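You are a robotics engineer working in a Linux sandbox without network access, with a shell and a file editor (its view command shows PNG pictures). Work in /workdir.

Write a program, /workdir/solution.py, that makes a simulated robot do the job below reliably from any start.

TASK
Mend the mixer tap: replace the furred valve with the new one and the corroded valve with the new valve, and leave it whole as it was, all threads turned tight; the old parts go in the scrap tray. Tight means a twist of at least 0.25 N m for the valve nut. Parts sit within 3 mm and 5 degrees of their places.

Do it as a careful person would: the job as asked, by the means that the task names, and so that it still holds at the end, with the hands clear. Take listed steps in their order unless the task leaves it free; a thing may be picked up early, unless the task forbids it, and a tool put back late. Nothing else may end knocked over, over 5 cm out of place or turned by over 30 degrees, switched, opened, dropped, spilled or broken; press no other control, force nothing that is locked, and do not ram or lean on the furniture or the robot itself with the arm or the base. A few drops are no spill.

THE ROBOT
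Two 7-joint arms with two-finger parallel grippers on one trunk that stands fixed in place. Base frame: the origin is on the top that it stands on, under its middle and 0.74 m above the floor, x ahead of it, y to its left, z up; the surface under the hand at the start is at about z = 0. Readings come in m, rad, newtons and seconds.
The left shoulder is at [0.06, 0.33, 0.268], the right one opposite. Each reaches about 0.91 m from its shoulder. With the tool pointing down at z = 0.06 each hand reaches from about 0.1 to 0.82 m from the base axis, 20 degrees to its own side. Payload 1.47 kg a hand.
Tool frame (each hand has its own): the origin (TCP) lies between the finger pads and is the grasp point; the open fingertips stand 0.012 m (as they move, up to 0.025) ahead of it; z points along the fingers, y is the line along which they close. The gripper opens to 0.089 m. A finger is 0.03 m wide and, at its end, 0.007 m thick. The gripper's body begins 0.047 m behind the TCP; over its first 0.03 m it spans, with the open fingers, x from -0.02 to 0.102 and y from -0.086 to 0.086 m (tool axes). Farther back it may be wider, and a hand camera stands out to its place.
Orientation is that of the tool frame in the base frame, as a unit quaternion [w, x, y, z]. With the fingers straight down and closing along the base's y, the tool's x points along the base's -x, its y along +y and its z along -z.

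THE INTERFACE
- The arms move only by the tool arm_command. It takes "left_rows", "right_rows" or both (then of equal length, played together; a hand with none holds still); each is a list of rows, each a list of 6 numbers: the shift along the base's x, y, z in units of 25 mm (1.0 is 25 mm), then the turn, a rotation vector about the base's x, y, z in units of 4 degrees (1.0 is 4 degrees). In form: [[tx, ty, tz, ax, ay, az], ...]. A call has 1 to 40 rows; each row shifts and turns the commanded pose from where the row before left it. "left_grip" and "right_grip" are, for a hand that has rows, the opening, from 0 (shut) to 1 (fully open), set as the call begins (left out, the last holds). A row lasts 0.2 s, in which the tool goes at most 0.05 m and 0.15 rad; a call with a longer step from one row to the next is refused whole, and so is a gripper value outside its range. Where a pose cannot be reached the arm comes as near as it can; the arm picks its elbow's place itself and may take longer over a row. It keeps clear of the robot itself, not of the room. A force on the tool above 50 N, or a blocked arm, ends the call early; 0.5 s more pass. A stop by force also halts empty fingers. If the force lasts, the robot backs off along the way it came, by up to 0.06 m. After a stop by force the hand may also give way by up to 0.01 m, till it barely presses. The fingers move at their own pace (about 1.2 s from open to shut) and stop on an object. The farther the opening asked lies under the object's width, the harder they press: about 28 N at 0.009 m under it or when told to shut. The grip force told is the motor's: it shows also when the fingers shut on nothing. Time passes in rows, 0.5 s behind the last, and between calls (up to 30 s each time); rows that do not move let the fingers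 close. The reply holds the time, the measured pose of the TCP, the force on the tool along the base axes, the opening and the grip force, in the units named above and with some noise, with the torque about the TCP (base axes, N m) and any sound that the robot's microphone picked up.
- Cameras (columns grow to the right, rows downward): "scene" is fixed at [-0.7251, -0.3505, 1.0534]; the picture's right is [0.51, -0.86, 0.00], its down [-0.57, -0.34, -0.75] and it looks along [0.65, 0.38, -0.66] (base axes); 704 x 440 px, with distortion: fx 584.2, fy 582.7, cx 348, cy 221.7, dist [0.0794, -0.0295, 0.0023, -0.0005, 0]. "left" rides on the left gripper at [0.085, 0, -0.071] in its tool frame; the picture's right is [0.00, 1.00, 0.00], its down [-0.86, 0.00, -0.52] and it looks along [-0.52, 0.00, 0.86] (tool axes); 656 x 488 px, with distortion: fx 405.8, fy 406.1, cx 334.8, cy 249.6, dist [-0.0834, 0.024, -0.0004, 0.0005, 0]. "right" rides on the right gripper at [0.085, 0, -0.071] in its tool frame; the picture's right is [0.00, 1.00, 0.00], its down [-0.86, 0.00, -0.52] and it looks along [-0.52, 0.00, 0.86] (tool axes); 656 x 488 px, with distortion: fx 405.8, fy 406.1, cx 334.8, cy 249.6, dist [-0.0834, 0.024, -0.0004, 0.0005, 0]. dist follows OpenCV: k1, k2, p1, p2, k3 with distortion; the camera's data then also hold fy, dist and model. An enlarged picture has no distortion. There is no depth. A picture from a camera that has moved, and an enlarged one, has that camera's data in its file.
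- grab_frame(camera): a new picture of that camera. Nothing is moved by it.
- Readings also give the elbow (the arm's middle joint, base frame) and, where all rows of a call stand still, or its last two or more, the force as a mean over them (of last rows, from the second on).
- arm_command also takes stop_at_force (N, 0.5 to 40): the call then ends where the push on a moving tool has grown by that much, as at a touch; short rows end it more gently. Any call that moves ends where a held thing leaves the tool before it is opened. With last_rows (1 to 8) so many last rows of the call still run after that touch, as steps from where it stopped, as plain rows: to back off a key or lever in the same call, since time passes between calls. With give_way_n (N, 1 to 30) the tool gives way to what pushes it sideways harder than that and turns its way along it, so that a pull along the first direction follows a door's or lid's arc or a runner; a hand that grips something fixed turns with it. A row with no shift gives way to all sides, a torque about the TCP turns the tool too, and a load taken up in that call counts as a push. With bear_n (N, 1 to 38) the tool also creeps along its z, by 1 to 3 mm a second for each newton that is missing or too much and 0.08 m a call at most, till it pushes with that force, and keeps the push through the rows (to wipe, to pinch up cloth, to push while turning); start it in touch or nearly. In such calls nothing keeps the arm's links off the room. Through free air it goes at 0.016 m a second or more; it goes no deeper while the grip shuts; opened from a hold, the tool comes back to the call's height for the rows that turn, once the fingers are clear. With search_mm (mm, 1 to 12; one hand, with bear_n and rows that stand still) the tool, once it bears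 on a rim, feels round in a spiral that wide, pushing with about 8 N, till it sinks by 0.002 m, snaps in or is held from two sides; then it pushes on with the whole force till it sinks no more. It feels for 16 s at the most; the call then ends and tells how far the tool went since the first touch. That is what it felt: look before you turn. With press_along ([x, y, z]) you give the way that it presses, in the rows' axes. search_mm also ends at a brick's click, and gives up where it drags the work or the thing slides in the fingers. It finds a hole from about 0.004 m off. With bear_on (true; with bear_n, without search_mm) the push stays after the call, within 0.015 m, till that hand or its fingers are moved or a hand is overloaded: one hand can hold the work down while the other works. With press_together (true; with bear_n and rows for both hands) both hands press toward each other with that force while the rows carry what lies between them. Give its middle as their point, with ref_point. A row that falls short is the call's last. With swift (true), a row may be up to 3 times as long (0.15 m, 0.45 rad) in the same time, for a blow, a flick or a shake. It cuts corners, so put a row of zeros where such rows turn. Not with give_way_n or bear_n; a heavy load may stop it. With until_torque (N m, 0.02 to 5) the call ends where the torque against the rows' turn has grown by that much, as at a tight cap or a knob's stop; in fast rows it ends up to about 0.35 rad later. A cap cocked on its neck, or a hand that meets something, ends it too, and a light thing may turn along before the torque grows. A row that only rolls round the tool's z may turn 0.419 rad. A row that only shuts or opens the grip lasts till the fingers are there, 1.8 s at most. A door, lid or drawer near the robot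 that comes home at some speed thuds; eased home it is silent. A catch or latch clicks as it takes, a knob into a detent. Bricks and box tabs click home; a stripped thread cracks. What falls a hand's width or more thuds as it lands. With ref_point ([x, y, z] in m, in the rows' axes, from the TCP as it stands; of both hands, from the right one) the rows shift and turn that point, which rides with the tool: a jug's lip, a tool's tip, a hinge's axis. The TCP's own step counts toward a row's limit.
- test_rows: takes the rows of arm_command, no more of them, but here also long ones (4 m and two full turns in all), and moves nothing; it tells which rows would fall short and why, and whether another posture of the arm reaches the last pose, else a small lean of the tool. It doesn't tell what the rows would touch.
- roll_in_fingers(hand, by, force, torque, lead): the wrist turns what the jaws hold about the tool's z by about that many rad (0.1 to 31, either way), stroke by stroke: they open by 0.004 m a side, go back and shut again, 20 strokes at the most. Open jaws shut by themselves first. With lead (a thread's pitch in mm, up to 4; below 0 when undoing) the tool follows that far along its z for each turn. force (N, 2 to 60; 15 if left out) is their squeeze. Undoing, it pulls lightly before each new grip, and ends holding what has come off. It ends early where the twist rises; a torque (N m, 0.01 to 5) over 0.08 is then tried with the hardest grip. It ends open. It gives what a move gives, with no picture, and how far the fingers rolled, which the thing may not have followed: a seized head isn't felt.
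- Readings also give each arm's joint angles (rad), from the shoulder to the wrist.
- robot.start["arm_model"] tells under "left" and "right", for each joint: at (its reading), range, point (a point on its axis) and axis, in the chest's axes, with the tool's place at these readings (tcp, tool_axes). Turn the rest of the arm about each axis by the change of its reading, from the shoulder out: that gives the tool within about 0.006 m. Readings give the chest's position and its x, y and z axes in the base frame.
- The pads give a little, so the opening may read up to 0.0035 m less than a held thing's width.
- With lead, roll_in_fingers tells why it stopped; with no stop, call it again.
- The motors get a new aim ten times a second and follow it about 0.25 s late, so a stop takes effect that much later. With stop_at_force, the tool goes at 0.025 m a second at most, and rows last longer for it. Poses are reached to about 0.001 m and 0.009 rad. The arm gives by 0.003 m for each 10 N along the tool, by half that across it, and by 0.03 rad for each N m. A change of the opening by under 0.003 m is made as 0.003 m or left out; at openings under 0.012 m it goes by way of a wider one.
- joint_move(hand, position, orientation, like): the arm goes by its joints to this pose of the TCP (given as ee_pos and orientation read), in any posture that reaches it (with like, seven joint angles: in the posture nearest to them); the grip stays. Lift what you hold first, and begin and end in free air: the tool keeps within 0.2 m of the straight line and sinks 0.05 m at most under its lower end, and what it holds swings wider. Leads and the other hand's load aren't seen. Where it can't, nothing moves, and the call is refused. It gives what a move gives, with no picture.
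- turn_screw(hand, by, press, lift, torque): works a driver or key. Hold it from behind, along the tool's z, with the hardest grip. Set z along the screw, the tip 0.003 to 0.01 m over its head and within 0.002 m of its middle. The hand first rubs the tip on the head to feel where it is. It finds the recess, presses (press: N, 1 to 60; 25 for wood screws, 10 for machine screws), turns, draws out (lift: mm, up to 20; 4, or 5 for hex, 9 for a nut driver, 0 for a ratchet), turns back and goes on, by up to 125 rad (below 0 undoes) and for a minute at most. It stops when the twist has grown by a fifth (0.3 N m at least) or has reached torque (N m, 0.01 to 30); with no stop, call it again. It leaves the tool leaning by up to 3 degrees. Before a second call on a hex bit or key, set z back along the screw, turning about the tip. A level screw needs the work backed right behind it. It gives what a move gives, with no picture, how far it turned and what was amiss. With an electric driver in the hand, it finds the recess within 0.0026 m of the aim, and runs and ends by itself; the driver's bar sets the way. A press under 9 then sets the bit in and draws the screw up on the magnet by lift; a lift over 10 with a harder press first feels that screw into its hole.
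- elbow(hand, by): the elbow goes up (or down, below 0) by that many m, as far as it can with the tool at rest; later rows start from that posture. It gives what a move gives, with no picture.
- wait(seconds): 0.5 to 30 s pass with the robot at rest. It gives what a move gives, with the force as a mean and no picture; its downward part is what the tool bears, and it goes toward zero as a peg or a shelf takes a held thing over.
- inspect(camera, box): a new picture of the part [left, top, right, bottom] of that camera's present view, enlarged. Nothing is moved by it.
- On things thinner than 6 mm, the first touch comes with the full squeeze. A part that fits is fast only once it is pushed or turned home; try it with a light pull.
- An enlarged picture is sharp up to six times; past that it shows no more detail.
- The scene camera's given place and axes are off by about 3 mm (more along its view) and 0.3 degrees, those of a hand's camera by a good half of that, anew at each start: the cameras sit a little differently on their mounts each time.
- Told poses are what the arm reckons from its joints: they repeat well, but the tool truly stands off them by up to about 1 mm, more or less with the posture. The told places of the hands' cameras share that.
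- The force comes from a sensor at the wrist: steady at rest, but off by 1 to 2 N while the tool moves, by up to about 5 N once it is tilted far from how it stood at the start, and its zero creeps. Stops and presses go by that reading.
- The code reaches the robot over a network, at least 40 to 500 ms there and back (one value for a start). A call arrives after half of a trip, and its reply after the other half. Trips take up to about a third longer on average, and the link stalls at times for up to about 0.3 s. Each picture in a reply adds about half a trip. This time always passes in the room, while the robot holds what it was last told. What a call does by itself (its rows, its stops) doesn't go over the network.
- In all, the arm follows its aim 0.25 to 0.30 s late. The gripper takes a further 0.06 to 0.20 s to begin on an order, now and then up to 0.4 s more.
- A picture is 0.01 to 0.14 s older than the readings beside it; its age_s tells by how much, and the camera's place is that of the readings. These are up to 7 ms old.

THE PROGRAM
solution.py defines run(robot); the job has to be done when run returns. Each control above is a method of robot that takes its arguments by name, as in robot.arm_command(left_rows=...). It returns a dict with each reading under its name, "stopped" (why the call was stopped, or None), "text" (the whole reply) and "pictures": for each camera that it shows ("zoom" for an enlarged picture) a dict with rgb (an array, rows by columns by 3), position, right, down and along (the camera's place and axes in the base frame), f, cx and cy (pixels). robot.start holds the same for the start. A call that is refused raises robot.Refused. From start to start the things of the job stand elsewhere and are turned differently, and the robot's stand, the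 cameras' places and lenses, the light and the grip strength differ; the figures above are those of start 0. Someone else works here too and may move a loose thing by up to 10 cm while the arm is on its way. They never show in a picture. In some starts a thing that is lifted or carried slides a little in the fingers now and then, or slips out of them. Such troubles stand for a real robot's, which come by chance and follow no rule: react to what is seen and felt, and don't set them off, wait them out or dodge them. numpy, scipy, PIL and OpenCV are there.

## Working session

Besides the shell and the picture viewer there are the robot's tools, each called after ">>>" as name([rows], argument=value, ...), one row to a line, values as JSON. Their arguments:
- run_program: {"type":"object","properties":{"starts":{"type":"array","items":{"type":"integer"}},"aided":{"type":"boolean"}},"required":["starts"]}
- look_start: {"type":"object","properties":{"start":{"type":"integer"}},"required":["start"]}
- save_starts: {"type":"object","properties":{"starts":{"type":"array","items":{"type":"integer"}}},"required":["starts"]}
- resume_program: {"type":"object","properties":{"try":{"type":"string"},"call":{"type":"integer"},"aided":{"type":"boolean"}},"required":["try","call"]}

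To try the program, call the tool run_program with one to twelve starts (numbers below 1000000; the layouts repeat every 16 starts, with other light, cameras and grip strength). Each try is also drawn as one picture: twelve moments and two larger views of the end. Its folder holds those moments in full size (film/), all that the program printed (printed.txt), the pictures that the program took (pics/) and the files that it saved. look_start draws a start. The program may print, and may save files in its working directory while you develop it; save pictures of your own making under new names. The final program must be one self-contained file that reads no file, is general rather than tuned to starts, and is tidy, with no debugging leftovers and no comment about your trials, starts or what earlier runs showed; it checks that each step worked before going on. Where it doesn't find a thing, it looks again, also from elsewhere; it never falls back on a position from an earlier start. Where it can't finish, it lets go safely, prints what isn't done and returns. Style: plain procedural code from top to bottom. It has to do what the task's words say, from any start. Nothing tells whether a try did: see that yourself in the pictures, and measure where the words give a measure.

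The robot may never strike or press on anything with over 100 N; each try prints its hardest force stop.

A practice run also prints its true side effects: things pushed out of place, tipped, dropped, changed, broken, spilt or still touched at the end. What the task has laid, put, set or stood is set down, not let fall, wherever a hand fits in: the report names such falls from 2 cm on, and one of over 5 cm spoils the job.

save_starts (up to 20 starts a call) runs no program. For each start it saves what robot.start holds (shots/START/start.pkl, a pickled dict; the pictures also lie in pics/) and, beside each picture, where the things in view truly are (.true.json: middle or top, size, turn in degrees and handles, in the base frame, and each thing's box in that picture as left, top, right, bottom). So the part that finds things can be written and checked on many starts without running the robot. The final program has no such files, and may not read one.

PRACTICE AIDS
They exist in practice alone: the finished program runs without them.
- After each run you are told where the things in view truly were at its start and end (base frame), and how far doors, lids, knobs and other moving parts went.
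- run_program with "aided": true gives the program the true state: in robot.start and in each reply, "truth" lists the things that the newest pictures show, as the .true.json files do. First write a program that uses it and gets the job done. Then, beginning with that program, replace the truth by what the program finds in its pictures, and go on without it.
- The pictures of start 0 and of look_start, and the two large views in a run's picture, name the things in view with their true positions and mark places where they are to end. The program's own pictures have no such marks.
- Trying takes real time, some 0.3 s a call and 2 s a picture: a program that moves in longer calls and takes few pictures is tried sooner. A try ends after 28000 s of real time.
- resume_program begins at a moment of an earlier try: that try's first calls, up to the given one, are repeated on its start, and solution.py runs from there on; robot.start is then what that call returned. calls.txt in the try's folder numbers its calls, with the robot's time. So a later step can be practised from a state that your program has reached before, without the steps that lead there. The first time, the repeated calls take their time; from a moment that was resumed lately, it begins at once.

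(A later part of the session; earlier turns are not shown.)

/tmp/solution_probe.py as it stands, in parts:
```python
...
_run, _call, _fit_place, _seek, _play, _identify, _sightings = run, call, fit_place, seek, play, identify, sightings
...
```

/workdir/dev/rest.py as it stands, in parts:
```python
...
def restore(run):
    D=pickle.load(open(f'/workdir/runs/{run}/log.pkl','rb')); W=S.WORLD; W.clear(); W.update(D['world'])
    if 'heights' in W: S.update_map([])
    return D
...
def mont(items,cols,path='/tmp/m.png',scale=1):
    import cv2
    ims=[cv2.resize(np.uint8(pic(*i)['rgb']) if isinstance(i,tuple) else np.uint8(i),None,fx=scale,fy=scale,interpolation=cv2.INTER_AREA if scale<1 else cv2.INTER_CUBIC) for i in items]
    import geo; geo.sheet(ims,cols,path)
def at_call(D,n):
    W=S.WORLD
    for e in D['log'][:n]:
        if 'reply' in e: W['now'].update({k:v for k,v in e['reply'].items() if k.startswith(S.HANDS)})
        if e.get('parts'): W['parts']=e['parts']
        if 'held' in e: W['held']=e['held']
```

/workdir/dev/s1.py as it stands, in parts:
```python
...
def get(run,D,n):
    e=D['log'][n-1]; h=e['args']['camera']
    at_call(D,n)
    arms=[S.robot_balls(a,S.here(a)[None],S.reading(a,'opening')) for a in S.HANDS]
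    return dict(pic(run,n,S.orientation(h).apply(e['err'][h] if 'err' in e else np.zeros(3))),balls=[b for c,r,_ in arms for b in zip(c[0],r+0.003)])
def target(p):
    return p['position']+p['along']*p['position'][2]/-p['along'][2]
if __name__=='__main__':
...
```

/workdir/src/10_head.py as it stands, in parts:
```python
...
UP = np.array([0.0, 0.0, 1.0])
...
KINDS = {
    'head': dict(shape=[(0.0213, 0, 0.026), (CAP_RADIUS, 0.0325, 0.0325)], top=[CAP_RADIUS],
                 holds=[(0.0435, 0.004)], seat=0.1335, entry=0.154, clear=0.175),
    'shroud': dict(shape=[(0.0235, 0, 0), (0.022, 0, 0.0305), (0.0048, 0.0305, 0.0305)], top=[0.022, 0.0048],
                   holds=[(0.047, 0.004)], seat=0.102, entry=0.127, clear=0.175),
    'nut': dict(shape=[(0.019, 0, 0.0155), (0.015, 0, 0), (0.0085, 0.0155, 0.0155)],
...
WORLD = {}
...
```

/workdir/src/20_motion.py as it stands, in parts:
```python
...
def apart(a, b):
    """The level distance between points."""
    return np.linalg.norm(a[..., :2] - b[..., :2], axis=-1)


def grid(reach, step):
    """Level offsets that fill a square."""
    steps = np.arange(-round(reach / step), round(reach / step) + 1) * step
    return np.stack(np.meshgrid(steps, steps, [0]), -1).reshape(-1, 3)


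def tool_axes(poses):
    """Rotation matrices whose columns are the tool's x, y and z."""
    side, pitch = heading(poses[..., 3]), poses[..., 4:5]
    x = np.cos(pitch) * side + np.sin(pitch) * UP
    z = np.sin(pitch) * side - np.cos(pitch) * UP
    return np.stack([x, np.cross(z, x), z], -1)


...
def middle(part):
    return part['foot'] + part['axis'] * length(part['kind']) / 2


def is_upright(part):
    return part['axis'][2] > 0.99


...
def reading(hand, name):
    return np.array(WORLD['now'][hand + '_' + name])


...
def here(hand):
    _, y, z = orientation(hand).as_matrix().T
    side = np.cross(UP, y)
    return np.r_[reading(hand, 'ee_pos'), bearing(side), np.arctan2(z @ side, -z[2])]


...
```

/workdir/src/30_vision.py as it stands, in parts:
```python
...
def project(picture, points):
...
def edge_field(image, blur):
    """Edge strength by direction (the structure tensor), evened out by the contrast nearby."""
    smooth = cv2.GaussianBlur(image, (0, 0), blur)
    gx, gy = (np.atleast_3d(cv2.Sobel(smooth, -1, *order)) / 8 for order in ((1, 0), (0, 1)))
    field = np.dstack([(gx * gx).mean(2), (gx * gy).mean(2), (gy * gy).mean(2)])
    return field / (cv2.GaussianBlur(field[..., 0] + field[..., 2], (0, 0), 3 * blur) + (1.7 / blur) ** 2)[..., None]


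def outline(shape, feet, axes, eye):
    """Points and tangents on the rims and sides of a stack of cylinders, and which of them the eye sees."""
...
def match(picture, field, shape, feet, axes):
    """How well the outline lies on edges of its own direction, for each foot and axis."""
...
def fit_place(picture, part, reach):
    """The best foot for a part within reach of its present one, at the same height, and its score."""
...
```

```bash
cd /workdir && ls runs/031_start103 runs/031_start103/pics | head -30; grep -n "FIT hot shroud\|SEEK\|not where\|slipped\|IDENT\|look_again" runs/031_start103/printed.txt | cut -c1-200 | head -70; cat dev/rest.py
```

```text
runs/031_start103:
calls.txt
film
film.png
log.pkl
pics
printed.txt
solution.py

runs/031_start103/pics:
000_left.json
000_left.png
000_right.json
000_right.png
000_scene.json
000_scene.png
011_left.json
011_left.png
015_left.json
015_left.png
022_left.json
022_left.png
026_left.json
026_left.png
036_right.json
036_right.png
046_left.json
046_left.png
063_right.json
063_right.png
157:  213 pic right snap<look_again<pick_up<fit
179:  241 pic right snap<look_again<pick_up<fit
223:  290 pic right snap<look_again<pick_up<fit
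224:   FIT hot shroud [0.3088 0.1616 0.0152] score 0.39 truth None
225:the hot shroud is not where it was
233:   IDENT 3 [0.31  0.161 0.011] 1.20 (array([0.31 , 0.162, 0.015]), array([0., 0., 1.]), 'bench')
234:   SEEK hot shroud lost at [0.31  0.162 0.   ] -> bench [0.3102 0.1618 0.0152] tilt 0 truth None
236:  303 pic right snap<look_again<pick_up<fit
237:   FIT hot shroud [0.3088 0.1616 0.0152] score 0.41 truth None
245:the hot shroud slipped out of the fingers
253:   IDENT 3 [0.367 0.166 0.024] 0.87 (array([0.366, 0.166, 0.015]), array([-0., -0., -1.]), 'bench')
254:   SEEK hot shroud lost at [0.301 0.147 0.   ] -> bench [0.3657 0.1661 0.0152] tilt 180 truth None
257:  326 pic left snap<look_again<pick_up<fit
258:   FIT hot shroud [0.3684 0.1673 0.0152] score 0.66 truth None
275:  349 pic right snap<look_again<pick_up<fit
276:   FIT hot shroud [0.3214 0.1571 0.0235] score 0.65 truth None
289:  366 pic right snap<look_again<pick_up<fit
290:   FIT hot shroud [0.2901 0.2078 0.0152] score 0.37 truth None
291:the hot shroud is not where it was
299:   IDENT 3 [0.287 0.212 0.013] 1.11 (array([0.289, 0.209, 0.015]), array([0., 0., 1.]), 'bench')
300:   SEEK hot shroud lost at [0.29 0.21 0.  ] -> bench [0.2893 0.2093 0.0152] tilt 0 truth None
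302:  379 pic right snap<look_again<pick_up<fit
303:   FIT hot shroud [0.2877 0.2092 0.0152] score 0.39 truth None
304:the hot shroud is not where it was
312:   IDENT 3 [0.197 0.05  0.086] 0.50 (array([0.193, 0.034, 0.088]), array([ 0.01, -1.  ,  0.  ]), 'bench')
320:   IDENT 3 [0.287 0.213 0.015] 1.07 (array([0.287, 0.209, 0.015]), array([0., 0., 1.]), 'bench')
321:   SEEK hot shroud lost at [0.289 0.209 0.   ] -> bench [0.2874 0.2088 0.0152] tilt 0 truth None
325:  406 pic right snap<look_again<pick_up<fit
326:   FIT hot shroud [0.2878 0.2085 0.0152] score 0.39 truth None
327:the hot shroud is not where it was
335:   IDENT 3 [0.288 0.212 0.006] 1.12 (array([0.289, 0.209, 0.015]), array([0., 0., 1.]), 'bench')
336:   SEEK hot shroud lost at [0.287 0.209 0.   ] -> bench [0.2892 0.2091 0.0152] tilt 0 truth None
338:  419 pic right snap<look_again<pick_up<fit
339:   FIT hot shroud [0.2894 0.2081 0.0152] score 0.44 truth None
353:  437 pic right snap<look_again<pick_up<fit
434:the cold shroud slipped out of the fingers
442:   IDENT 3 [ 0.459 -0.061  0.01 ] 0.79 (array([ 0.459, -0.06 ,  0.015]), array([-0., -0., -1.]), 'bench')
443:   SEEK cold shroud lost at [ 0.481 -0.05   0.   ] -> bench [ 0.4587 -0.0603  0.0152] tilt 180 truth None
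527:  647 pic right snap<look_again<pick_up<fit
551:  677 pic left snap<look_again<pick_up<fit
573:  705 pic left snap<look_again<pick_up<fit
636:  776 pic right snap<look_again<pick_up<fit
657:  802 pic right snap<look_again<pick_up<fit
678:  829 pic left snap<look_again<pick_up<fit
697:  854 pic left snap<look_again<pick_up<fit
import pickle,sys,numpy as np,json
sys.path.insert(0,'/workdir')
import solution as S
from scipy import ndimage
from PIL import Image
np.set_printoptions(suppress=True,precision=3,linewidth=200)
def restore(run):
    D=pickle.load(open(f'/workdir/runs/{run}/log.pkl','rb')); W=S.WORLD; W.clear(); W.update(D['world'])
    if 'heights' in W: S.update_map([])
    return D
import glob,functools
@functools.lru_cache(None)
def picfiles(run):
    L=pickle.load(open(f'/workdir/runs/{run}/log.pkl','rb'))['log']
    ns=[i+1 for i,e in enumerate(L) if e['name'] in ('grab_frame','inspect') and 'reply' in e]
    fs=sorted((f for f in glob.glob(f'/workdir/runs/{run}/pics/*.png') if '/000_' not in f),key=lambda f:int(f.split('/')[-1].split('_')[0]))
    assert len(ns)==len(fs),(len(ns),len(fs))
    return dict(zip(ns,fs))
def pic(run,n,err=0.0):
    f=picfiles(run)[n]
    p=json.load(open(f[:-4]+'.json')); p['rgb']=np.array(Image.open(f).convert('RGB'))
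    return S.prepared(p,err)
def mont(items,cols,path='/tmp/m.png',scale=1):
    import cv2
    ims=[cv2.resize(np.uint8(pic(*i)['rgb']) if isinstance(i,tuple) else np.uint8(i),None,fx=scale,fy=scale,interpolation=cv2.INTER_AREA if scale<1 else cv2.INTER_CUBIC) for i in items]
    import geo; geo.sheet(ims,cols,path)
def at_call(D,n):
    W=S.WORLD
    for e in D['log'][:n]:
        if 'reply' in e: W['now'].update({k:v for k,v in e['reply'].items() if k.startswith(S.HANDS)})
        if e.get('parts'): W['parts']=e['parts']
        if 'held' in e: W['held']=e['held']
```

```bash
cd /workdir && grep -h "FIT.*shroud" runs/03[01]*/printed.txt runs/02[89]*/printed.txt | awk '{for(i=1;i<=NF;i++) if($i=="score") print $(i+1)}' | sort -n | tr '\n' ' '; echo; for k in head nut valve; do echo $k; grep -h "FIT.*$k" runs/031*/printed.txt | awk '{for(i=1;i<=NF;i++) if($i=="score") print $(i+1)}' | sort -n | tr '\n' ' '; echo; done
cd dev && cat > t1.py <<'E'
from s1 import *
import cv2
run='031_start103'; D=restore(run)
ims=[]
for n in (290,366,379,419,677,829):
    p=get(run,D,n); ims.append(p['rgb'][100:400,180:480])
mont(ims,3,scale=1.5)
E
python3 t1.py
```

```text
0.37 0.39 0.39 0.39 0.41 0.44 0.45 0.46 0.50 0.51 0.55 0.59 0.61 0.64 0.65 0.65 0.65 0.66 0.66 0.67 0.67 0.67 0.67 0.69 0.70 0.73 0.73 0.74 0.75 0.77 0.77 0.78 0.79 0.80 0.82 0.83 0.84 0.86 0.86 0.86 0.87 0.87 0.88 0.88 0.91 0.92 0.94 0.97 0.98 1.01 1.01 1.08 
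head
0.57 0.59 0.59 0.60 0.62 0.63 0.64 0.64 0.64 0.64 0.65 0.65 0.66 0.66 0.66 0.66 0.67 0.67 0.67 0.67 0.68 0.68 0.68 0.68 0.68 0.68 0.68 0.68 0.68 0.69 0.69 0.69 0.69 0.69 0.69 0.69 0.69 0.69 0.69 0.69 0.69 0.69 0.69 0.69 0.70 0.70 0.70 0.70 0.70 0.70 0.70 0.70 0.70 0.70 0.70 0.70 0.70 0.70 0.70 0.71 0.71 0.71 0.71 0.71 0.71 0.71 0.71 0.71 0.71 0.71 0.71 0.71 0.72 0.72 0.72 0.72 0.72 0.72 0.72 0.72 0.72 0.72 0.72 0.72 0.72 0.72 0.72 0.73 0.73 0.73 0.73 0.73 0.73 0.73 0.73 0.74 0.74 0.74 0.74 0.74 0.74 0.74 0.74 0.74 0.74 0.74 0.74 0.74 0.74 0.75 0.75 0.75 0.75 0.75 0.76 0.76 0.76 0.76 0.76 
nut
0.11 0.81 0.82 0.86 0.92 0.92 0.95 0.96 1.00 1.04 1.07 1.07 1.07 1.08 1.10 1.10 1.11 1.11 1.11 1.13 1.13 1.13 1.13 1.16 1.17 1.19 1.20 1.28 
valve
0.41 0.41 0.41 0.42 0.43 0.45 0.48 0.49 0.53 0.55 0.59 0.61 0.62 0.64 0.64 0.65 0.66 0.67 0.67 0.68 0.68 0.74 0.76 0.76 0.77 0.78 0.78 0.79 0.79 0.80 0.80 0.80 0.81 0.81 0.81 0.81 0.82 0.82 0.82 0.82 0.84 0.84 0.85 0.85 0.85 0.85 0.85 0.86 0.86 0.87 0.87 0.87 0.87 0.88 0.90 0.91 0.91 0.92 0.97 
```

View /tmp/m.png

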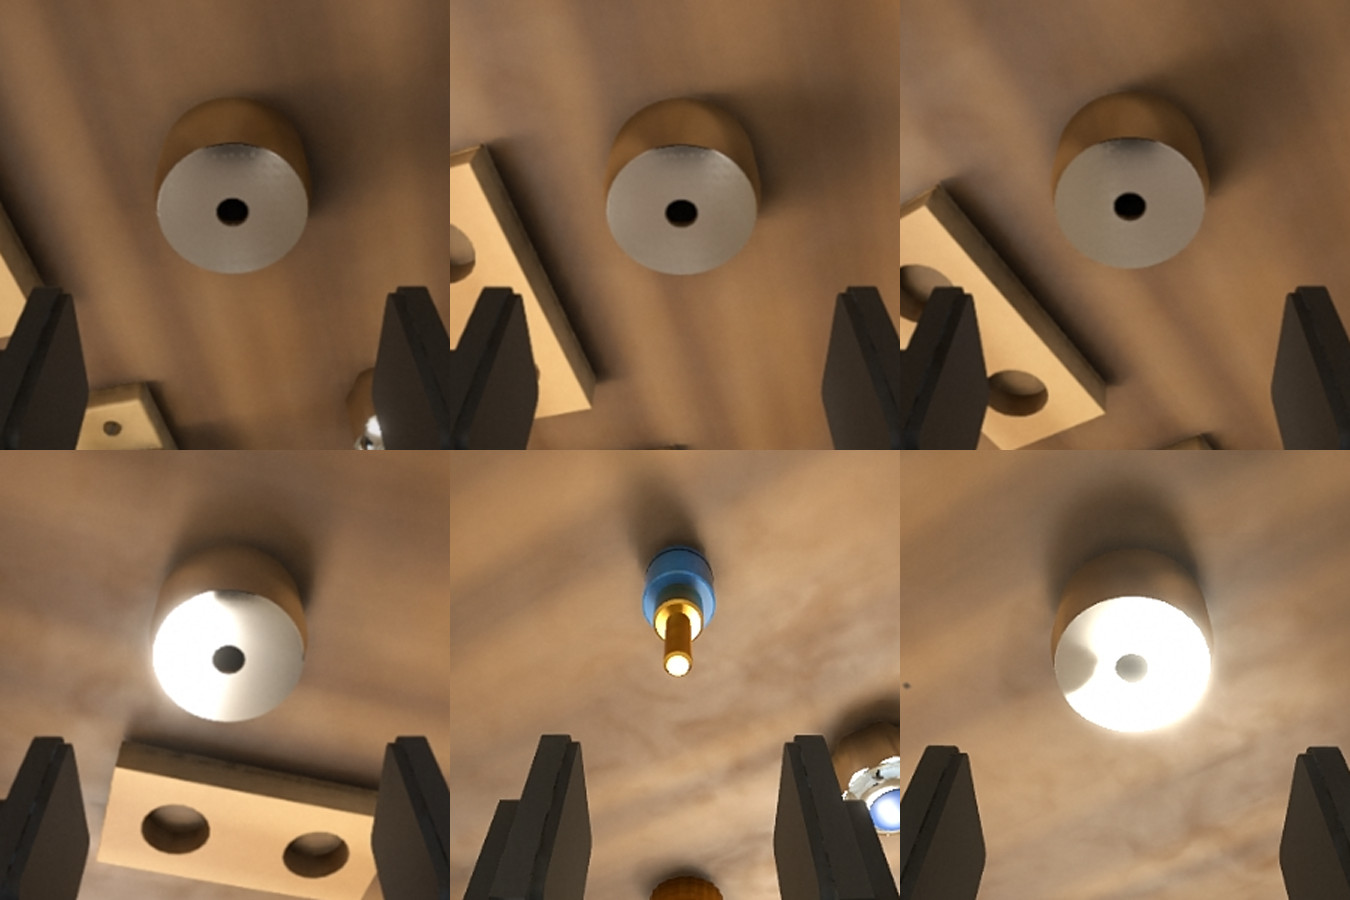

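```bash
cd /workdir/dev && cat > t1.py <<'E'
from s1 import *
import cv2
run='031_start103'; D=restore(run)
ims=[]
for n in (290,366,379,419,829):
    p=get(run,D,n); part=[q for q in S.WORLD['parts'] if q['kind']=='shroud' and q['place']=='bench'][0]
    f,s=S.fit_place(p,part,0.025)
    field=S.edge_field(p['rgb'],1)
    out=[]
    for r in (0.0205,0.021,0.0215,0.022,0.0225,0.023):
        feet=f+S.grid(0.002,0.0001)
        out.append('%.4f:%.2f'%(r,S.match(p,field,[(r,0.0305,0.0305)],feet,S.UP).max()))
    for r in (0.0042,0.0045,0.0048,0.0051):
        out.append('%.4f:%.2f'%(r,S.match(p,field,[(r,0.0305,0.0305)],feet,S.UP).max()))
    print(n,f,s,out, 'whole', S.match(p,field,S.KINDS['shroud']['shape'],feet,S.UP).max())
    pts,_,seen=S.outline([(0.022,0.0305,0.0305),(0.0048,0.0305,0.0305)],f[None],S.UP[None],p['position'])
    im=cv2.resize(np.uint8(p['rgb']),None,fx=4,fy=4,interpolation=cv2.INTER_CUBIC)
    for q in S.project(p,pts[0]): cv2.circle(im,tuple(np.int32(q*4+1.5)),2,(0,255,0),-1)
    c=np.int32(S.project(p,f+0.03*S.UP)*4)
    ims.append(im[c[1]-240:c[1]+240,c[0]-240:c[0]+240])
mont(ims,3)
E
python3 t1.py
```

```text
   FIT hot shroud [0.309 0.162 0.015] score 0.39 truth None
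290 [0.309 0.162 0.   ] 0.3908433476024341 ['0.0205:1.32', '0.0210:1.36', '0.0215:0.81', '0.0220:0.63', '0.0225:0.53', '0.0230:0.48', '0.0042:1.56', '0.0045:1.59', '0.0048:1.34', '0.0051:0.95'] whole 0.620410094473845
   FIT hot shroud [0.29  0.208 0.015] score 0.37 truth None
366 [0.29  0.208 0.   ] 0.3745410017039667 ['0.0205:1.29', '0.0210:1.24', '0.0215:0.76', '0.0220:0.58', '0.0225:0.49', '0.0230:0.43', '0.0042:1.57', '0.0045:1.57', '0.0048:1.34', '0.0051:0.96'] whole 0.6230895632147723
   FIT hot shroud [0.288 0.209 0.015] score 0.39 truth None
379 [0.288 0.209 0.   ] 0.38804741722080965 ['0.0205:1.27', '0.0210:1.19', '0.0215:0.82', '0.0220:0.63', '0.0225:0.52', '0.0230:0.47', '0.0042:1.57', '0.0045:1.56', '0.0048:1.31', '0.0051:0.92'] whole 0.6096440805613921
   FIT hot shroud [0.289 0.208 0.015] score 0.44 truth None
419 [0.289 0.208 0.   ] 0.4432411387572562 ['0.0205:1.18', '0.0210:1.27', '0.0215:0.90', '0.0220:0.72', '0.0225:0.62', '0.0230:0.58', '0.0042:1.55', '0.0045:1.60', '0.0048:1.36', '0.0051:0.94'] whole 0.5668048173272646
   FIT cold shroud [ 0.489 -0.078  0.015] score 0.88 truth None
829 [ 0.489 -0.078  0.   ] 0.8839007235150164 ['0.0205:0.59', '0.0210:0.76', '0.0215:1.19', '0.0220:1.42', '0.0225:1.24', '0.0230:1.01', '0.0042:1.42', '0.0045:1.44', '0.0048:1.27', '0.0051:0.93'] whole 0.8720370550775337
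```

View /tmp/m.png

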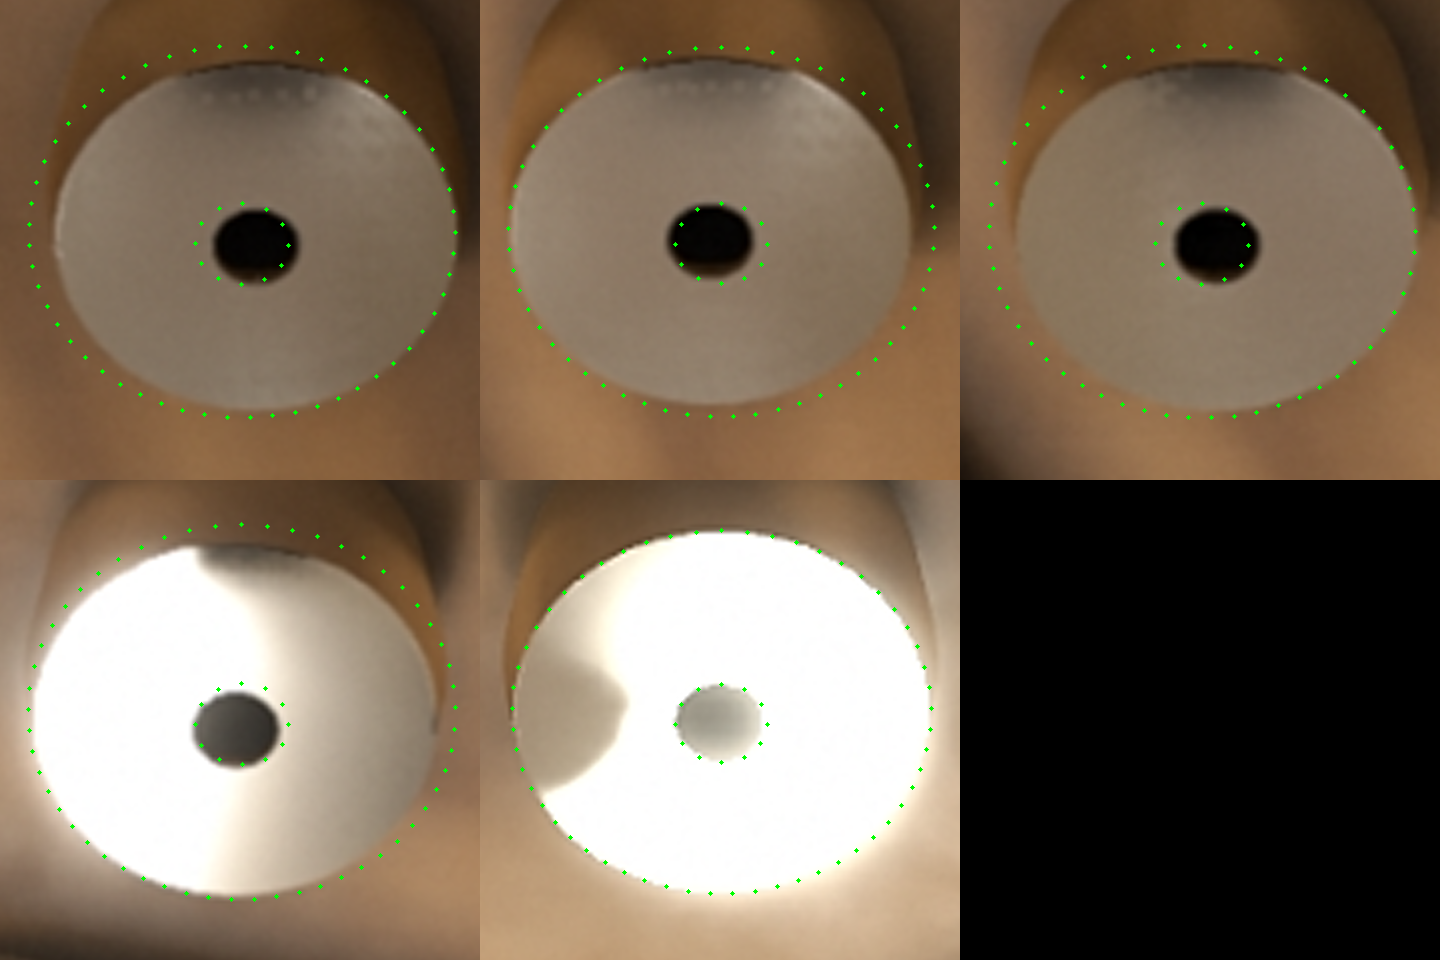

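```bash
cd /workdir/dev && cat > t2.py <<'E'
from s1 import *
import cv2
for d in sorted(glob.glob('/workdir/runs/031*')+glob.glob('/workdir/runs/029*')):
    run=os.path.basename(d); D=restore(run); out=[]
    for n,e in enumerate(D['log'],1):
        if e['name']=='grab_frame' and 'look_again' in e['who']:
            p=get(run,D,n); h=e['args']['camera']
            if abs(S.here(h)[4])>0.1: continue
            part=min((q for q in S.WORLD['parts'] if q['place']=='bench'),key=lambda q:S.apart(q['foot'],S.here(h)))
            if part['kind']!='shroud' or not S.is_upright(part): continue
            f,s=S._fit_place(p,part,0.025)
            field=S.edge_field(p['rgb'],1); feet=f+S.grid(0.002,0.0002)
            rs=np.arange(0.0195,0.0232,0.0002); sc=[S.match(p,field,[(r,0.0305,0.0305)],feet,S.UP).max() for r in rs]
            r2=np.arange(0.0038,0.0052,0.0001); s2=[S.match(p,field,[(r,0.0305,0.0305)],feet,S.UP).max() for r in r2]
            out.append('%s/%s s%.2f R%.1f(%.2f) r%.1f'%(part['name'][:3],h[0],s,1000*rs[np.argmax(sc)],max(sc),1000*r2[np.argmax(s2)]))
    print(run,' | '.join(out))
E
python3 t2.py
```

```text
029_start49 
031_start100 hot/r s0.55 R21.1(1.38) r4.5 | col/l s0.65 R21.3(1.52) r4.6
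031_start103 hot/r s0.39 R20.7(1.42) r4.4 | hot/r s0.41 R20.7(1.41) r4.4 | hot/r s0.37 R20.7(1.35) r4.4 | hot/r s0.39 R20.7(1.31) r4.4 | hot/r s0.39 R20.7(1.36) r4.3 | hot/r s0.44 R20.9(1.29) r4.4 | col/l s0.88 R21.9(1.42) r4.4
031_start104 hot/r s0.77 R21.5(1.44) r4.5 | col/l s0.78 R21.5(1.51) r4.5
031_start105 hot/r s0.51 R21.1(1.35) r4.6 | col/l s0.91 R21.7(1.55) r4.5 | col/l s0.86 R21.7(1.50) r4.4
031_start106 hot/l s0.64 R21.5(1.06) r4.4 | col/l s0.86 R21.5(1.47) r4.4
031_start108 hot/r s0.82 R21.5(1.41) r4.7 | col/l s0.87 R21.7(1.50) r4.6
031_start109 hot/r s0.50 R21.1(1.49) r4.4 | col/l s0.73 R22.3(1.10) r4.8
031_start110 hot/r s0.75 R21.5(1.39) r4.6 | col/l s1.01 R22.1(1.55) r4.8
031_start96 hot/r s1.08 R22.1(1.67) r4.8 | col/l s0.94 R21.9(1.45) r4.6
031_start97 hot/l s0.87 R22.1(1.28) r4.7 | col/l s1.01 R22.1(1.59) r4.6
031_start98 hot/r s0.77 R21.5(1.27) r4.7 | col/r s0.73 R21.7(1.27) r4.7
031_start99 hot/r s0.74 R21.7(1.26) r4.5 | col/l s0.98 R21.9(1.49) r4.7
```

```bash
cd /workdir && cp -r src old/src_031 && grep -n "not between\|not where\|slipped\|SEEK" runs/031_start97/printed.txt | cut -c1-200; n=$(grep -n "not between" runs/031_start97/printed.txt | head -1 | cut -d: -f1); sed -n "$((n-28)),$((n+50))p" runs/031_start97/printed.txt | cut -c1-190
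```

```text
132:the new valve was not between the fingers
153:   SEEK new valve lost at [ 0.272 -0.133  0.   ] -> bench [ 0.2678 -0.1348  0.033 ] tilt 0 truth None
166:the new valve was not between the fingers
185:   SEEK new valve lost at [ 0.268 -0.134  0.   ] -> bench [ 0.2637 -0.1358  0.033 ] tilt 0 truth None
  138 r 253 JM [0.2315 -0.5301 0.3501 -73 0] j3 -0.01 F[-0.3 0.1 0.4] Tz 0.00 op 0.0387 g 0 travel<go_over<pick_up<scrap head pan, tilt: [-0.295, 1.114]
  139 r 256 JM [0.3240 -0.3268 0.3504 -10 0] j3 0.00 F[-0.6 0.1 -0.1] Tz 0.00 op 0.0387 g 0 travel<go_over<pick_up<scrap head pan, tilt: [-0.295, 1.114]
  140 r 258 JM [0.2048 -0.1101 0.3505 60 -0] j3 0.02 F[-0.2 0.0 0.1] Tz 0.00 op 0.0387 g 0 travel<go_over<pick_up<scrap head pan, tilt: [-0.295, 1.114]
  142 r 260 6 [0.2065 -0.1103 0.2284 60 0] j3 0.03 F[-0.2 0.0 0.6] Tz 0.01 op 0.0387 g 0 travel<go_over<pick_up<scrap head pan, tilt: [-0.295, 1.114]
  144 r 267 27 [0.2043 -0.1105 0.1427 60 -0] j3 0.05 F[0.2 -0.3 0.6] Tz 0.01 op 0.0387 g 0 feel_down<close_on<pick_up<scrap head pan, tilt: [-0.295, 1.114]
  145 r 268 1 [0.2054 -0.1105 0.1425 60 -0] j3 0.05 F[-0.2 -0.1 0.2] Tz 0.01 op 0.0387 g 0 settle<close_on<pick_up<scrap head pan, tilt: [-0.295, 1.114]
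  146 r 270 1 [0.2054 -0.1104 0.1425 60 -0] j3 0.05 F[-0.3 0.8 0.3] Tz 0.01 op 0.0160 g 28 set_jaws<close_on<pick_up<scrap head pan, tilt: [-0.295, 1.114]
  147 r 273 11 [0.2052 -0.1102 0.1628 60 -0] j3 0.03 F[-0.2 0.3 -0.7] Tz 0.00 op 0.0160 g 28 straight<pick_up<scrap head pan, tilt: [-0.295, 1.114]
  148 r 274 3 [0.2052 -0.1100 0.1945 60 -0] j3 0.03 F[-0.4 0.0 -0.5] Tz 0.00 op 0.0160 g 28 straight<pick_up<scrap head pan, tilt: [-0.295, 1.114]
  150 r 277 7 [0.2055 -0.1102 0.3506 60 0] j3 0.03 F[-0.2 0.1 -0.6] Tz 0.01 op 0.0160 g 28 travel<scrap head pan, tilt: [-0.295, 1.114]
  151 r 280 JM [0.3229 -0.3061 0.3498 -60 0] j3 -0.01 F[-0.2 -0.1 -0.3] Tz 0.00 op 0.0160 g 28 travel<scrap head pan, tilt: [-0.295, 1.114]
  152 r 283 JM [0.2425 -0.5198 0.3504 -180 -0] j3 0.01 F[-0.1 0.5 -0.3] Tz 0.00 op 0.0160 g 28 travel<scrap head pan, tilt: [-0.295, 1.114]
  154 r 285 8 [0.2693 -0.5472 0.2178 180 -0] j3 0.02 F[-0.4 0.5 -0.3] Tz 0.01 op 0.0160 g 28 travel<scrap head pan, tilt: [-0.295, 1.114]
  155 pic right snap<scrap
  157 r 288 6 [0.2720 -0.5461 0.1039 180 0] j3 0.03 F[0.0 0.0 -0.8] Tz 0.01 op 0.0160 g 28 travel<carry_over<scrap head pan, tilt: [-0.295, 1.114]
  159 r 293 20 [0.2714 -0.5460 0.0587 -180 -0] j3 0.03 F[-0.4 0.3 0.6] Tz 0.01 op 0.0160 g 28 feel_down<set_down<scrap head pan, tilt: [-0.295, 1.114] | stopped in row 18 (right hand): touch
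  160 r 295 1 [0.2714 -0.5461 0.0586 -180 -0] j3 0.03 F[0.0 0.2 0.2] Tz 0.01 op 0.0387 g 0 set_jaws<let_go<set_down<scrap head pan, tilt: [-0.295, 1.114]
  161 r 296 3 [0.2705 -0.5459 0.1457 180 -0] j3 0.03 F[-0.1 0.4 -0.1] Tz 0.01 op 0.0387 g 0 straight<let_go<set_down<scrap head pan, tilt: [-0.297, 1.114]
  163 r 301 9 [0.3001 -0.5702 0.3797 -159 0] j3 -0.02 F[-0.3 0.3 -0.3] Tz 0.01 op 0.0387 g 0 retire<make_room<travel<go_over head pan, tilt: [-0.295, 1.114]
  165 l 307 24 [0.3571 -0.1120 0.1065 -165 55] j3 0.05 F[1.3 -0.5 -1.7] Tz -0.14 op 0.0390 g 0 travel<go_over<pick_up<fit head pan, tilt: [-0.295, 1.114]
  167 pic left snap<look_again<pick_up<fit
   FIT new valve [ 0.2718 -0.1334  0.033 ] score 0.88 truth None
  168 l 309 1 [0.3589 -0.1101 0.1052 -165 55] j3 0.05 F[1.6 -1.1 -2.0] Tz -0.21 op 0.0390 g 0 straight<pick_up<fit head pan, tilt: [-0.295, 1.114]
  169 l 315 27 [0.2891 -0.1298 0.0563 -165 55] j3 0.10 F[1.9 -0.7 -1.8] Tz -0.17 op 0.0390 g 0 feel_down<close_on<pick_up<fit head pan, tilt: [-0.295, 1.114]
  170 l 316 1 [0.2894 -0.1287 0.0564 -165 55] j3 0.10 F[1.8 -0.5 -1.9] Tz -0.15 op 0.0390 g 0 settle<close_on<pick_up<fit head pan, tilt: [-0.295, 1.114]
  171 l 318 1 [0.2898 -0.1292 0.0571 -165 55] j3 0.10 F[2.4 -0.9 0.5] Tz -0.14 op 0.0080 g 28 set_jaws<close_on<pick_up<fit head pan, tilt: [-0.295, 1.114]
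  172 l 319 1 [0.2889 -0.1288 0.0561 -166 55] j3 0.10 F[1.6 -0.6 -1.9] Tz -0.15 op 0.0387 g 0 set_jaws<close_on<pick_up<fit head pan, tilt: [-0.295, 1.114]
  173 l 321 3 [0.3589 -0.1100 0.1047 -165 55] j3 0.05 F[1.4 -0.5 -2.2] Tz -0.14 op 0.0387 g 0 straight<close_on<pick_up<fit head pan, tilt: [-0.295, 1.114]
the new valve was not between the fingers
  175 l 324 10 [0.3082 -0.1341 0.2958 -180 31] j3 0.07 F[0.9 -0.1 -0.6] Tz -0.03 op 0.0890 g 0 travel<view<search<seek head pan, tilt: [-0.295, 1.114]
  176 pic left snap<view<search<seek
   sight 0.20[ 0.18 -0.28  0.08] 0.15[ 0.27 -0.13  0.02] 0.07[0.21 0.18 0.01]
  178 r 328 2 [0.3005 -0.5705 0.3499 -159 -0] j3 -0.02 F[-0.6 0.0 0.4] Tz 0.02 op 0.0387 g 0 retire<make_room<travel<view head pan, tilt: [-0.295, 1.114]
  179 r 330 JM [0.1626 -0.6537 0.3499 173 0] j3 -0.01 F[0.3 0.2 0.4] Tz 0.01 op 0.0387 g 0 retire<make_room<travel<view head pan, tilt: [-0.295, 1.114]
  180 r 332 JM [-0.0272 -0.6576 0.3496 140 0] j3 -0.03 F[0.0 0.1 0.3] Tz 0.01 op 0.0387 g 0 retire<make_room<travel<view head pan, tilt: [-0.295, 1.114]
  182 r 335 6 [-0.0590 -0.7751 0.3800 141 -0] j3 -0.06 F[-0.3 0.3 0.2] Tz 0.00 op 0.0387 g 0 retire<make_room<travel<view head pan, tilt: [-0.295, 1.114]
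  184 l 338 7 [0.1785 -0.1100 0.2185 180 1] j3 0.21 F[0.0 -0.3 0.3] Tz 0.00 op 0.0890 g 0 travel<view<search<seek head pan, tilt: [-0.297, 1.114]
  185 pic left snap<view<search<seek
  187 l 347 36 [0.2194 -0.0876 0.2183 60 1] j3 0.34 F[0.2 -0.3 -0.2] Tz 0.01 op 0.0890 g 0 travel<view<search<seek head pan, tilt: [-0.295, 1.114]
  188 pic left snap<view<search<seek
   IDENT 3 [ 0.206 -0.11   0.1  ] 0.00 (array([ 0.244, -0.113,  0.098]), array([0., 0., 1.]), 'bench')
  190 l 352 6 [0.3298 -0.0321 0.2743 60 1] j3 0.20 F[0.0 -0.5 0.1] Tz 0.01 op 0.0890 g 0 travel<view<search<seek head pan, tilt: [-0.295, 1.114]
  191 pic left snap<view<search<seek
   sight 0.45[ 0.27 -0.14  0.01]
  193 l 361 30 [0.2851 -0.1042 0.1260 -120 31] j3 -0.22 F[1.2 -1.7 -1.5] Tz -0.17 op 0.0890 g 0 travel<view<search<seek head pan, tilt: [-0.295, 1.114]
  194 pic left snap<view<search<seek
  196 l 369 32 [0.2956 -0.0889 0.1187 60 -14] j3 -0.18 F[0.9 -1.2 -0.7] Tz -0.06 op 0.0890 g 0 travel<view<search<seek head pan, tilt: [-0.295, 1.114]
  197 pic left snap<view<search<seek
   IDENT 3 [ 0.267 -0.136  0.011] 0.83 (array([ 0.268, -0.135,  0.033]), array([0., 0., 1.]), 'bench')
   SEEK new valve lost at [ 0.272 -0.133  0.   ] -> bench [ 0.2678 -0.1348  0.033 ] tilt 0 truth None
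  199 l 384 40 [0.3546 -0.1117 0.1340 -165 55] j3 -0.40 F[1.8 -0.8 -2.0] Tz -0.17 op 0.0387 g 0 travel<go_over<pick_up<fit head pan, tilt: [-0.295, 1.114]
  200 l 385 2 [0.3546 -0.1114 0.1052 -165 55] j3 -0.38 F[1.8 -0.9 -1.8] Tz -0.18 op 0.0387 g 0 travel<go_over<pick_up<fit head pan, tilt: [-0.295, 1.114]
  202 pic left snap<look_again<pick_up<fit
   FIT new valve [ 0.2684 -0.1345  0.033 ] score 0.85 truth None
  203 l 387 1 [0.3556 -0.1118 0.1055 -165 55] j3 -0.39 F[1.6 -1.0 -1.7] Tz -0.19 op 0.0387 g 0 straight<pick_up<fit head pan, tilt: [-0.295, 1.114]
  204 l 393 27 [0.2857 -0.1293 0.0550 -165 55] j3 -0.36 F[2.0 -0.7 -2.1] Tz -0.18 op 0.0387 g 0 feel_down<close_on<pick_up<fit head pan, tilt: [-0.295, 1.114]
  205 l 394 1 [0.2857 -0.1292 0.0551 -165 55] j3 -0.36 F[2.0 -0.9 -2.1] Tz -0.20 op 0.0387 g 0 settle<close_on<pick_up<fit head pan, tilt: [-0.295, 1.114]
  206 l 395 1 [0.2857 -0.1292 0.0551 -165 55] j3 -0.36 F[1.9 -0.7 -2.2] Tz -0.18 op 0.0387 g 0 settle<close_on<pick_up<fit head pan, tilt: [-0.295, 1.114]
  207 l 396 1 [0.2866 -0.1294 0.0552 -165 55] j3 -0.36 F[1.6 -0.7 -2.0] Tz -0.17 op 0.0387 g 0 settle<close_on<pick_up<fit head pan, tilt: [-0.295, 1.114]
  208 l 398 1 [0.2870 -0.1294 0.0560 -165 55] j3 -0.36 F[2.6 -1.2 0.3] Tz -0.16 op 0.0080 g 28 set_jaws<close_on<pick_up<fit head pan, tilt: [-0.295, 1.114]
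  209 l 400 1 [0.2867 -0.1294 0.0553 -165 55] j3 -0.36 F[1.5 -1.0 -2.0] Tz -0.19 op 0.0387 g 0 set_jaws<close_on<pick_up<fit head pan, tilt: [-0.295, 1.114]
  210 l 401 3 [0.3557 -0.1114 0.1050 -165 55] j3 -0.40 F[1.6 -0.6 -2.0] Tz -0.15 op 0.0387 g 0 straight<close_on<pick_up<fit head pan, tilt: [-0.295, 1.114]
the new valve was not between the fingers
  212 l 404 10 [0.3042 -0.1345 0.2959 180 31] j3 -0.43 F[0.8 0.0 -0.5] Tz -0.02 op 0.0890 g 0 travel<view<search<seek head pan, tilt: [-0.295, 1.114]
  213 pic left snap<view<search<seek
   sight 0.22[ 0.17 -0.28  0.08] 0.16[ 0.27 -0.13  0.01] 0.10[0.21 0.17 0.01]
  215 l 408 6 [0.2722 -0.0741 0.2200 180 -0] j3 -0.46 F[0.1 -0.1 0.2] Tz 0.00 op 0.0890 g 0 travel<view<search<seek head pan, tilt: [-0.295, 1.114]
  216 l 410 JM [0.1790 -0.1104 0.2198 180 0] j3 -0.32 F[0.1 -0.1 0.2] Tz 0.01 op 0.0890 g 0 travel<view<search<seek head pan, tilt: [-0.295, 1.114]
  218 l 412 4 [0.1799 -0.1097 0.2186 -180 1] j3 -0.33 F[0.2 0.0 0.1] Tz 0.00 op 0.0890 g 0 travel<view<search<seek head pan, tilt: [-0.295, 1.114]
  219 pic left snap<view<search<seek
  221 l 421 36 [0.2184 -0.0870 0.2177 60 1] j3 -0.09 F[0.0 -0.1 0.1] Tz 0.00 op 0.0890 g 0 travel<view<search<seek head pan, tilt: [-0.297, 1.114]
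  222 pic left snap<view<search<seek
   IDENT 3 [ 0.206 -0.11   0.1  ] 0.02 (array([ 0.23 , -0.094,  0.077]), array([-0.95,  0.33,  0.  ]), 'bench')
  224 l 427 6 [0.3299 -0.0326 0.2750 60 1] j3 -0.21 F[-0.3 -0.1 0.1] Tz -0.01 op 0.0890 g 0 travel<view<search<seek head pan, tilt: [-0.295, 1.114]
  225 pic left snap<view<search<seek
   sight 0.41[ 0.26 -0.14  0.01]
  227 l 434 22 [0.2620 -0.1317 0.1327 -60 16] j3 -0.07 F[0.4 -1.2 -0.2] Tz 0.01 op 0.0890 g 0 travel<view<search<seek head pan, tilt: [-0.295, 1.114]
  228 pic left snap<view<search<seek
  230 l 441 26 [0.2917 -0.0863 0.1196 60 -14] j3 -0.23 F[0.9 -1.0 -0.4] Tz -0.05 op 0.0890 g 0 travel<view<search<seek head pan, tilt: [-0.295, 1.114]
```

```bash
cd /workdir/dev && cat > t3.py <<'E'
from s1 import *
import collections
for d in sorted(glob.glob('/workdir/runs/02[6-9]*')+glob.glob('/workdir/runs/03*')):
    run=os.path.basename(d)
    try: D=restore(run)
    except Exception as ex: continue
    L=D['log']
    for n,e in enumerate(L,1):
        if e['name']=='arm_command' and e.get('who','').startswith('set_jaws<close_on') and 0 in (e['args'].get('left_grip'),e['args'].get('right_grip')):
            h='left' if 'left_rows' in e['args'] else 'right'
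            at_call(D,n); p=S.here(h)
            if abs(p[4])<0.1: continue
            pad=p[:3]+0.013*S.tool_axes(p)[:,2]
            part=min((q for q in S.WORLD['parts'] if q['place']!='hand'),key=lambda q:np.linalg.norm(S.middle(q)-pad))
            ok=not L[n].get('who','').startswith('set_jaws<close_on')
            print(run,n,part['name'],'tilt %.0f pitch %.0f'%(np.degrees(np.arccos(np.clip(part['axis'][2],-1,1))),np.degrees(p[4])),'padz %.3f'%pad[2],'op %.4f'%S.reading(h,'opening'),'ok' if ok else 'MISS')
E
python3 t3.py | awk '{$1=substr($1,1,3) substr($1,10); print}' | sort -k4,4 -k6,6n -k8,8n | cut -c1-80
```

```text
02753 784 cold head tilt 89 pitch -28 padz 0.021 op 0.0456 ok
02858 740 cold head tilt 90 pitch -29 padz 0.022 op 0.0428 ok
02849 592 hot head tilt 90 pitch -28 padz 0.022 op 0.0429 ok
02864 550 hot head tilt 90 pitch -28 padz 0.021 op 0.0428 ok
03049 410 hot head tilt 90 pitch -28 padz 0.020 op 0.0432 ok
02858 710 cold head tilt 90 pitch 55 padz 0.023 op 0.0431 ok
02622 312 hot head tilt 180 pitch -28 padz 0.023 op 0.0437 ok
02864 525 hot head tilt 180 pitch -28 padz 0.022 op 0.0436 ok
02855 168 hot nut tilt 0 pitch 15 padz 0.133 op 0.0160 ok
03055 169 hot nut tilt 0 pitch 15 padz 0.133 op 0.0160 ok
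02855 313 hot nut tilt 90 pitch -28 padz 0.022 op 0.0392 ok
03055 401 hot nut tilt 90 pitch -28 padz 0.020 op 0.0403 ok
02855 289 hot nut tilt 180 pitch -28 padz 0.022 op 0.0380 ok
03049 305 hot nut tilt 180 pitch -28 padz 0.019 op 0.0387 ok
03055 381 hot nut tilt 180 pitch 55 padz 0.021 op 0.0383 ok
02720 431 hot shroud tilt 90 pitch -28 padz 0.024 op 0.0483 ok
02849 535 hot shroud tilt 90 pitch -28 padz 0.024 op 0.0496 ok
03065 417 hot shroud tilt 90 pitch -28 padz 0.023 op 0.0472 ok
031103 352 hot shroud tilt 90 pitch -28 padz 0.023 op 0.0483 ok
031103 805 cold shroud tilt 90 pitch -28 padz 0.024 op 0.0483 ok
02720 403 hot shroud tilt 180 pitch -28 padz 0.022 op 0.0477 ok
02849 488 hot shroud tilt 180 pitch -28 padz 0.021 op 0.0472 ok
03065 388 hot shroud tilt 180 pitch -28 padz 0.020 op 0.0475 ok
031103 330 hot shroud tilt 180 pitch -28 padz 0.019 op 0.0476 ok
031103 782 cold shroud tilt 180 pitch -28 padz 0.020 op 0.0473 ok
02858 207 new valve tilt 0 pitch -28 padz 0.047 op 0.0160 ok
02643 125 hot valve tilt 0 pitch -15 padz 0.133 op 0.0160 ok
02643 169 hot valve tilt 0 pitch -15 padz 0.044 op 0.0160 ok
02740 776 cold valve tilt 0 pitch -15 padz 0.045 op 0.0161 ok
02855 577 cold valve tilt 0 pitch -15 padz 0.128 op 0.0160 MISS
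03055 749 cold valve tilt 0 pitch -15 padz 0.133 op 0.0160 ok
03055 903 cold valve tilt 0 pitch -15 padz 0.044 op 0.0160 ok
03055 936 new valve tilt 0 pitch -15 padz 0.045 op 0.0157 ok
031103 653 new valve tilt 0 pitch -15 padz 0.044 op 0.0157 ok
031105 467 new valve tilt 0 pitch -15 padz 0.044 op 0.0160 ok
02648 273 new valve tilt 0 pitch 15 padz 0.044 op 0.0161 ok
02740 744 cold valve tilt 0 pitch 15 padz 0.132 op 0.0155 ok
02864 379 new valve tilt 0 pitch 15 padz 0.044 op 0.0160 ok
03049 723 cold valve tilt 0 pitch 15 padz 0.133 op 0.0157 ok
03055 267 hot valve tilt 0 pitch 15 padz 0.045 op 0.0160 ok
03065 701 cold valve tilt 0 pitch 15 padz 0.133 op 0.0158 ok
031103 161 hot valve tilt 0 pitch 15 padz 0.133 op 0.0161 ok
03196 236 new valve tilt 0 pitch 15 padz 0.045 op 0.0160 ok
03197 509 cold valve tilt 0 pitch 15 padz 0.132 op 0.0160 ok
02753 173 hot valve tilt 0 pitch 28 padz 0.134 op 0.0160 ok
02753 217 hot valve tilt 0 pitch 28 padz 0.046 op 0.0157 ok
03055 1091 new valve tilt 0 pitch 28 padz 0.131 op 0.0160 MISS
031103 613 cold valve tilt 0 pitch 28 padz 0.135 op 0.0161 ok
03198 131 hot valve tilt 0 pitch 28 padz 0.135 op 0.0159 ok
03198 363 cold valve tilt 0 pitch 28 padz 0.135 op 0.0159 ok
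02753 616 cold valve tilt 0 pitch 40 padz 0.136 op 0.0160 ok
02753 647 cold valve tilt 0 pitch 40 padz 0.049 op 0.0160 ok
03049 262 new valve tilt 0 pitch 40 padz 0.047 op 0.0152 ok
02617 255 new valve tilt 0 pitch 55 padz 0.048 op 0.0149 ok
03065 266 new valve tilt 0 pitch 55 padz 0.047 op 0.0151 ok
03197 171 new valve tilt 0 pitch 55 padz 0.050 op 0.0080 MISS
03197 208 new valve tilt 0 pitch 55 padz 0.049 op 0.0080 MISS
03197 251 new valve tilt 0 pitch 62 padz 0.022 op 0.0240 ok
02849 214 new valve tilt 0 pitch 68 padz 0.064 op 0.0080 ok
03065 743 cold valve tilt 66 pitch -15 padz 0.041 op 0.0079 ok
03055 227 hot valve tilt 70 pitch -15 padz 0.041 op 0.0079 ok
02648 320 new valve tilt 87 pitch -28 padz 0.020 op 0.0244 ok
02740 230 hot valve tilt 89 pitch -35 padz 0.023 op 0.0081 ok
02648 388 new valve tilt 89 pitch -28 padz 0.022 op 0.0253 ok
03026 657 hot valve tilt 90 pitch -35 padz 0.020 op 0.0245 ok
02728 340 new valve tilt 90 pitch -28 padz 0.022 op 0.0248 ok
02753 313 new valve tilt 90 pitch -28 padz 0.022 op 0.0244 ok
02849 368 new valve tilt 90 pitch -28 padz 0.021 op 0.0253 ok
02864 290 hot valve tilt 90 pitch -28 padz 0.021 op 0.0000 MISS
02864 313 hot valve tilt 90 pitch -28 padz 0.021 op 0.0252 ok
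03055 882 cold valve tilt 90 pitch -28 padz 0.020 op 0.0245 ok
02864 261 hot valve tilt 90 pitch 15 padz 0.018 op 0.0160 ok
03055 859 cold valve tilt 90 pitch 28 padz 0.020 op 0.0245 ok
02849 316 new valve tilt 90 pitch 69 padz 0.023 op 0.0240 ok
02753 277 new valve tilt 92 pitch 55 padz 0.026 op 0.0252 ok
02849 333 new valve tilt 180 pitch -28 padz 0.044 op 0.0240 ok
```

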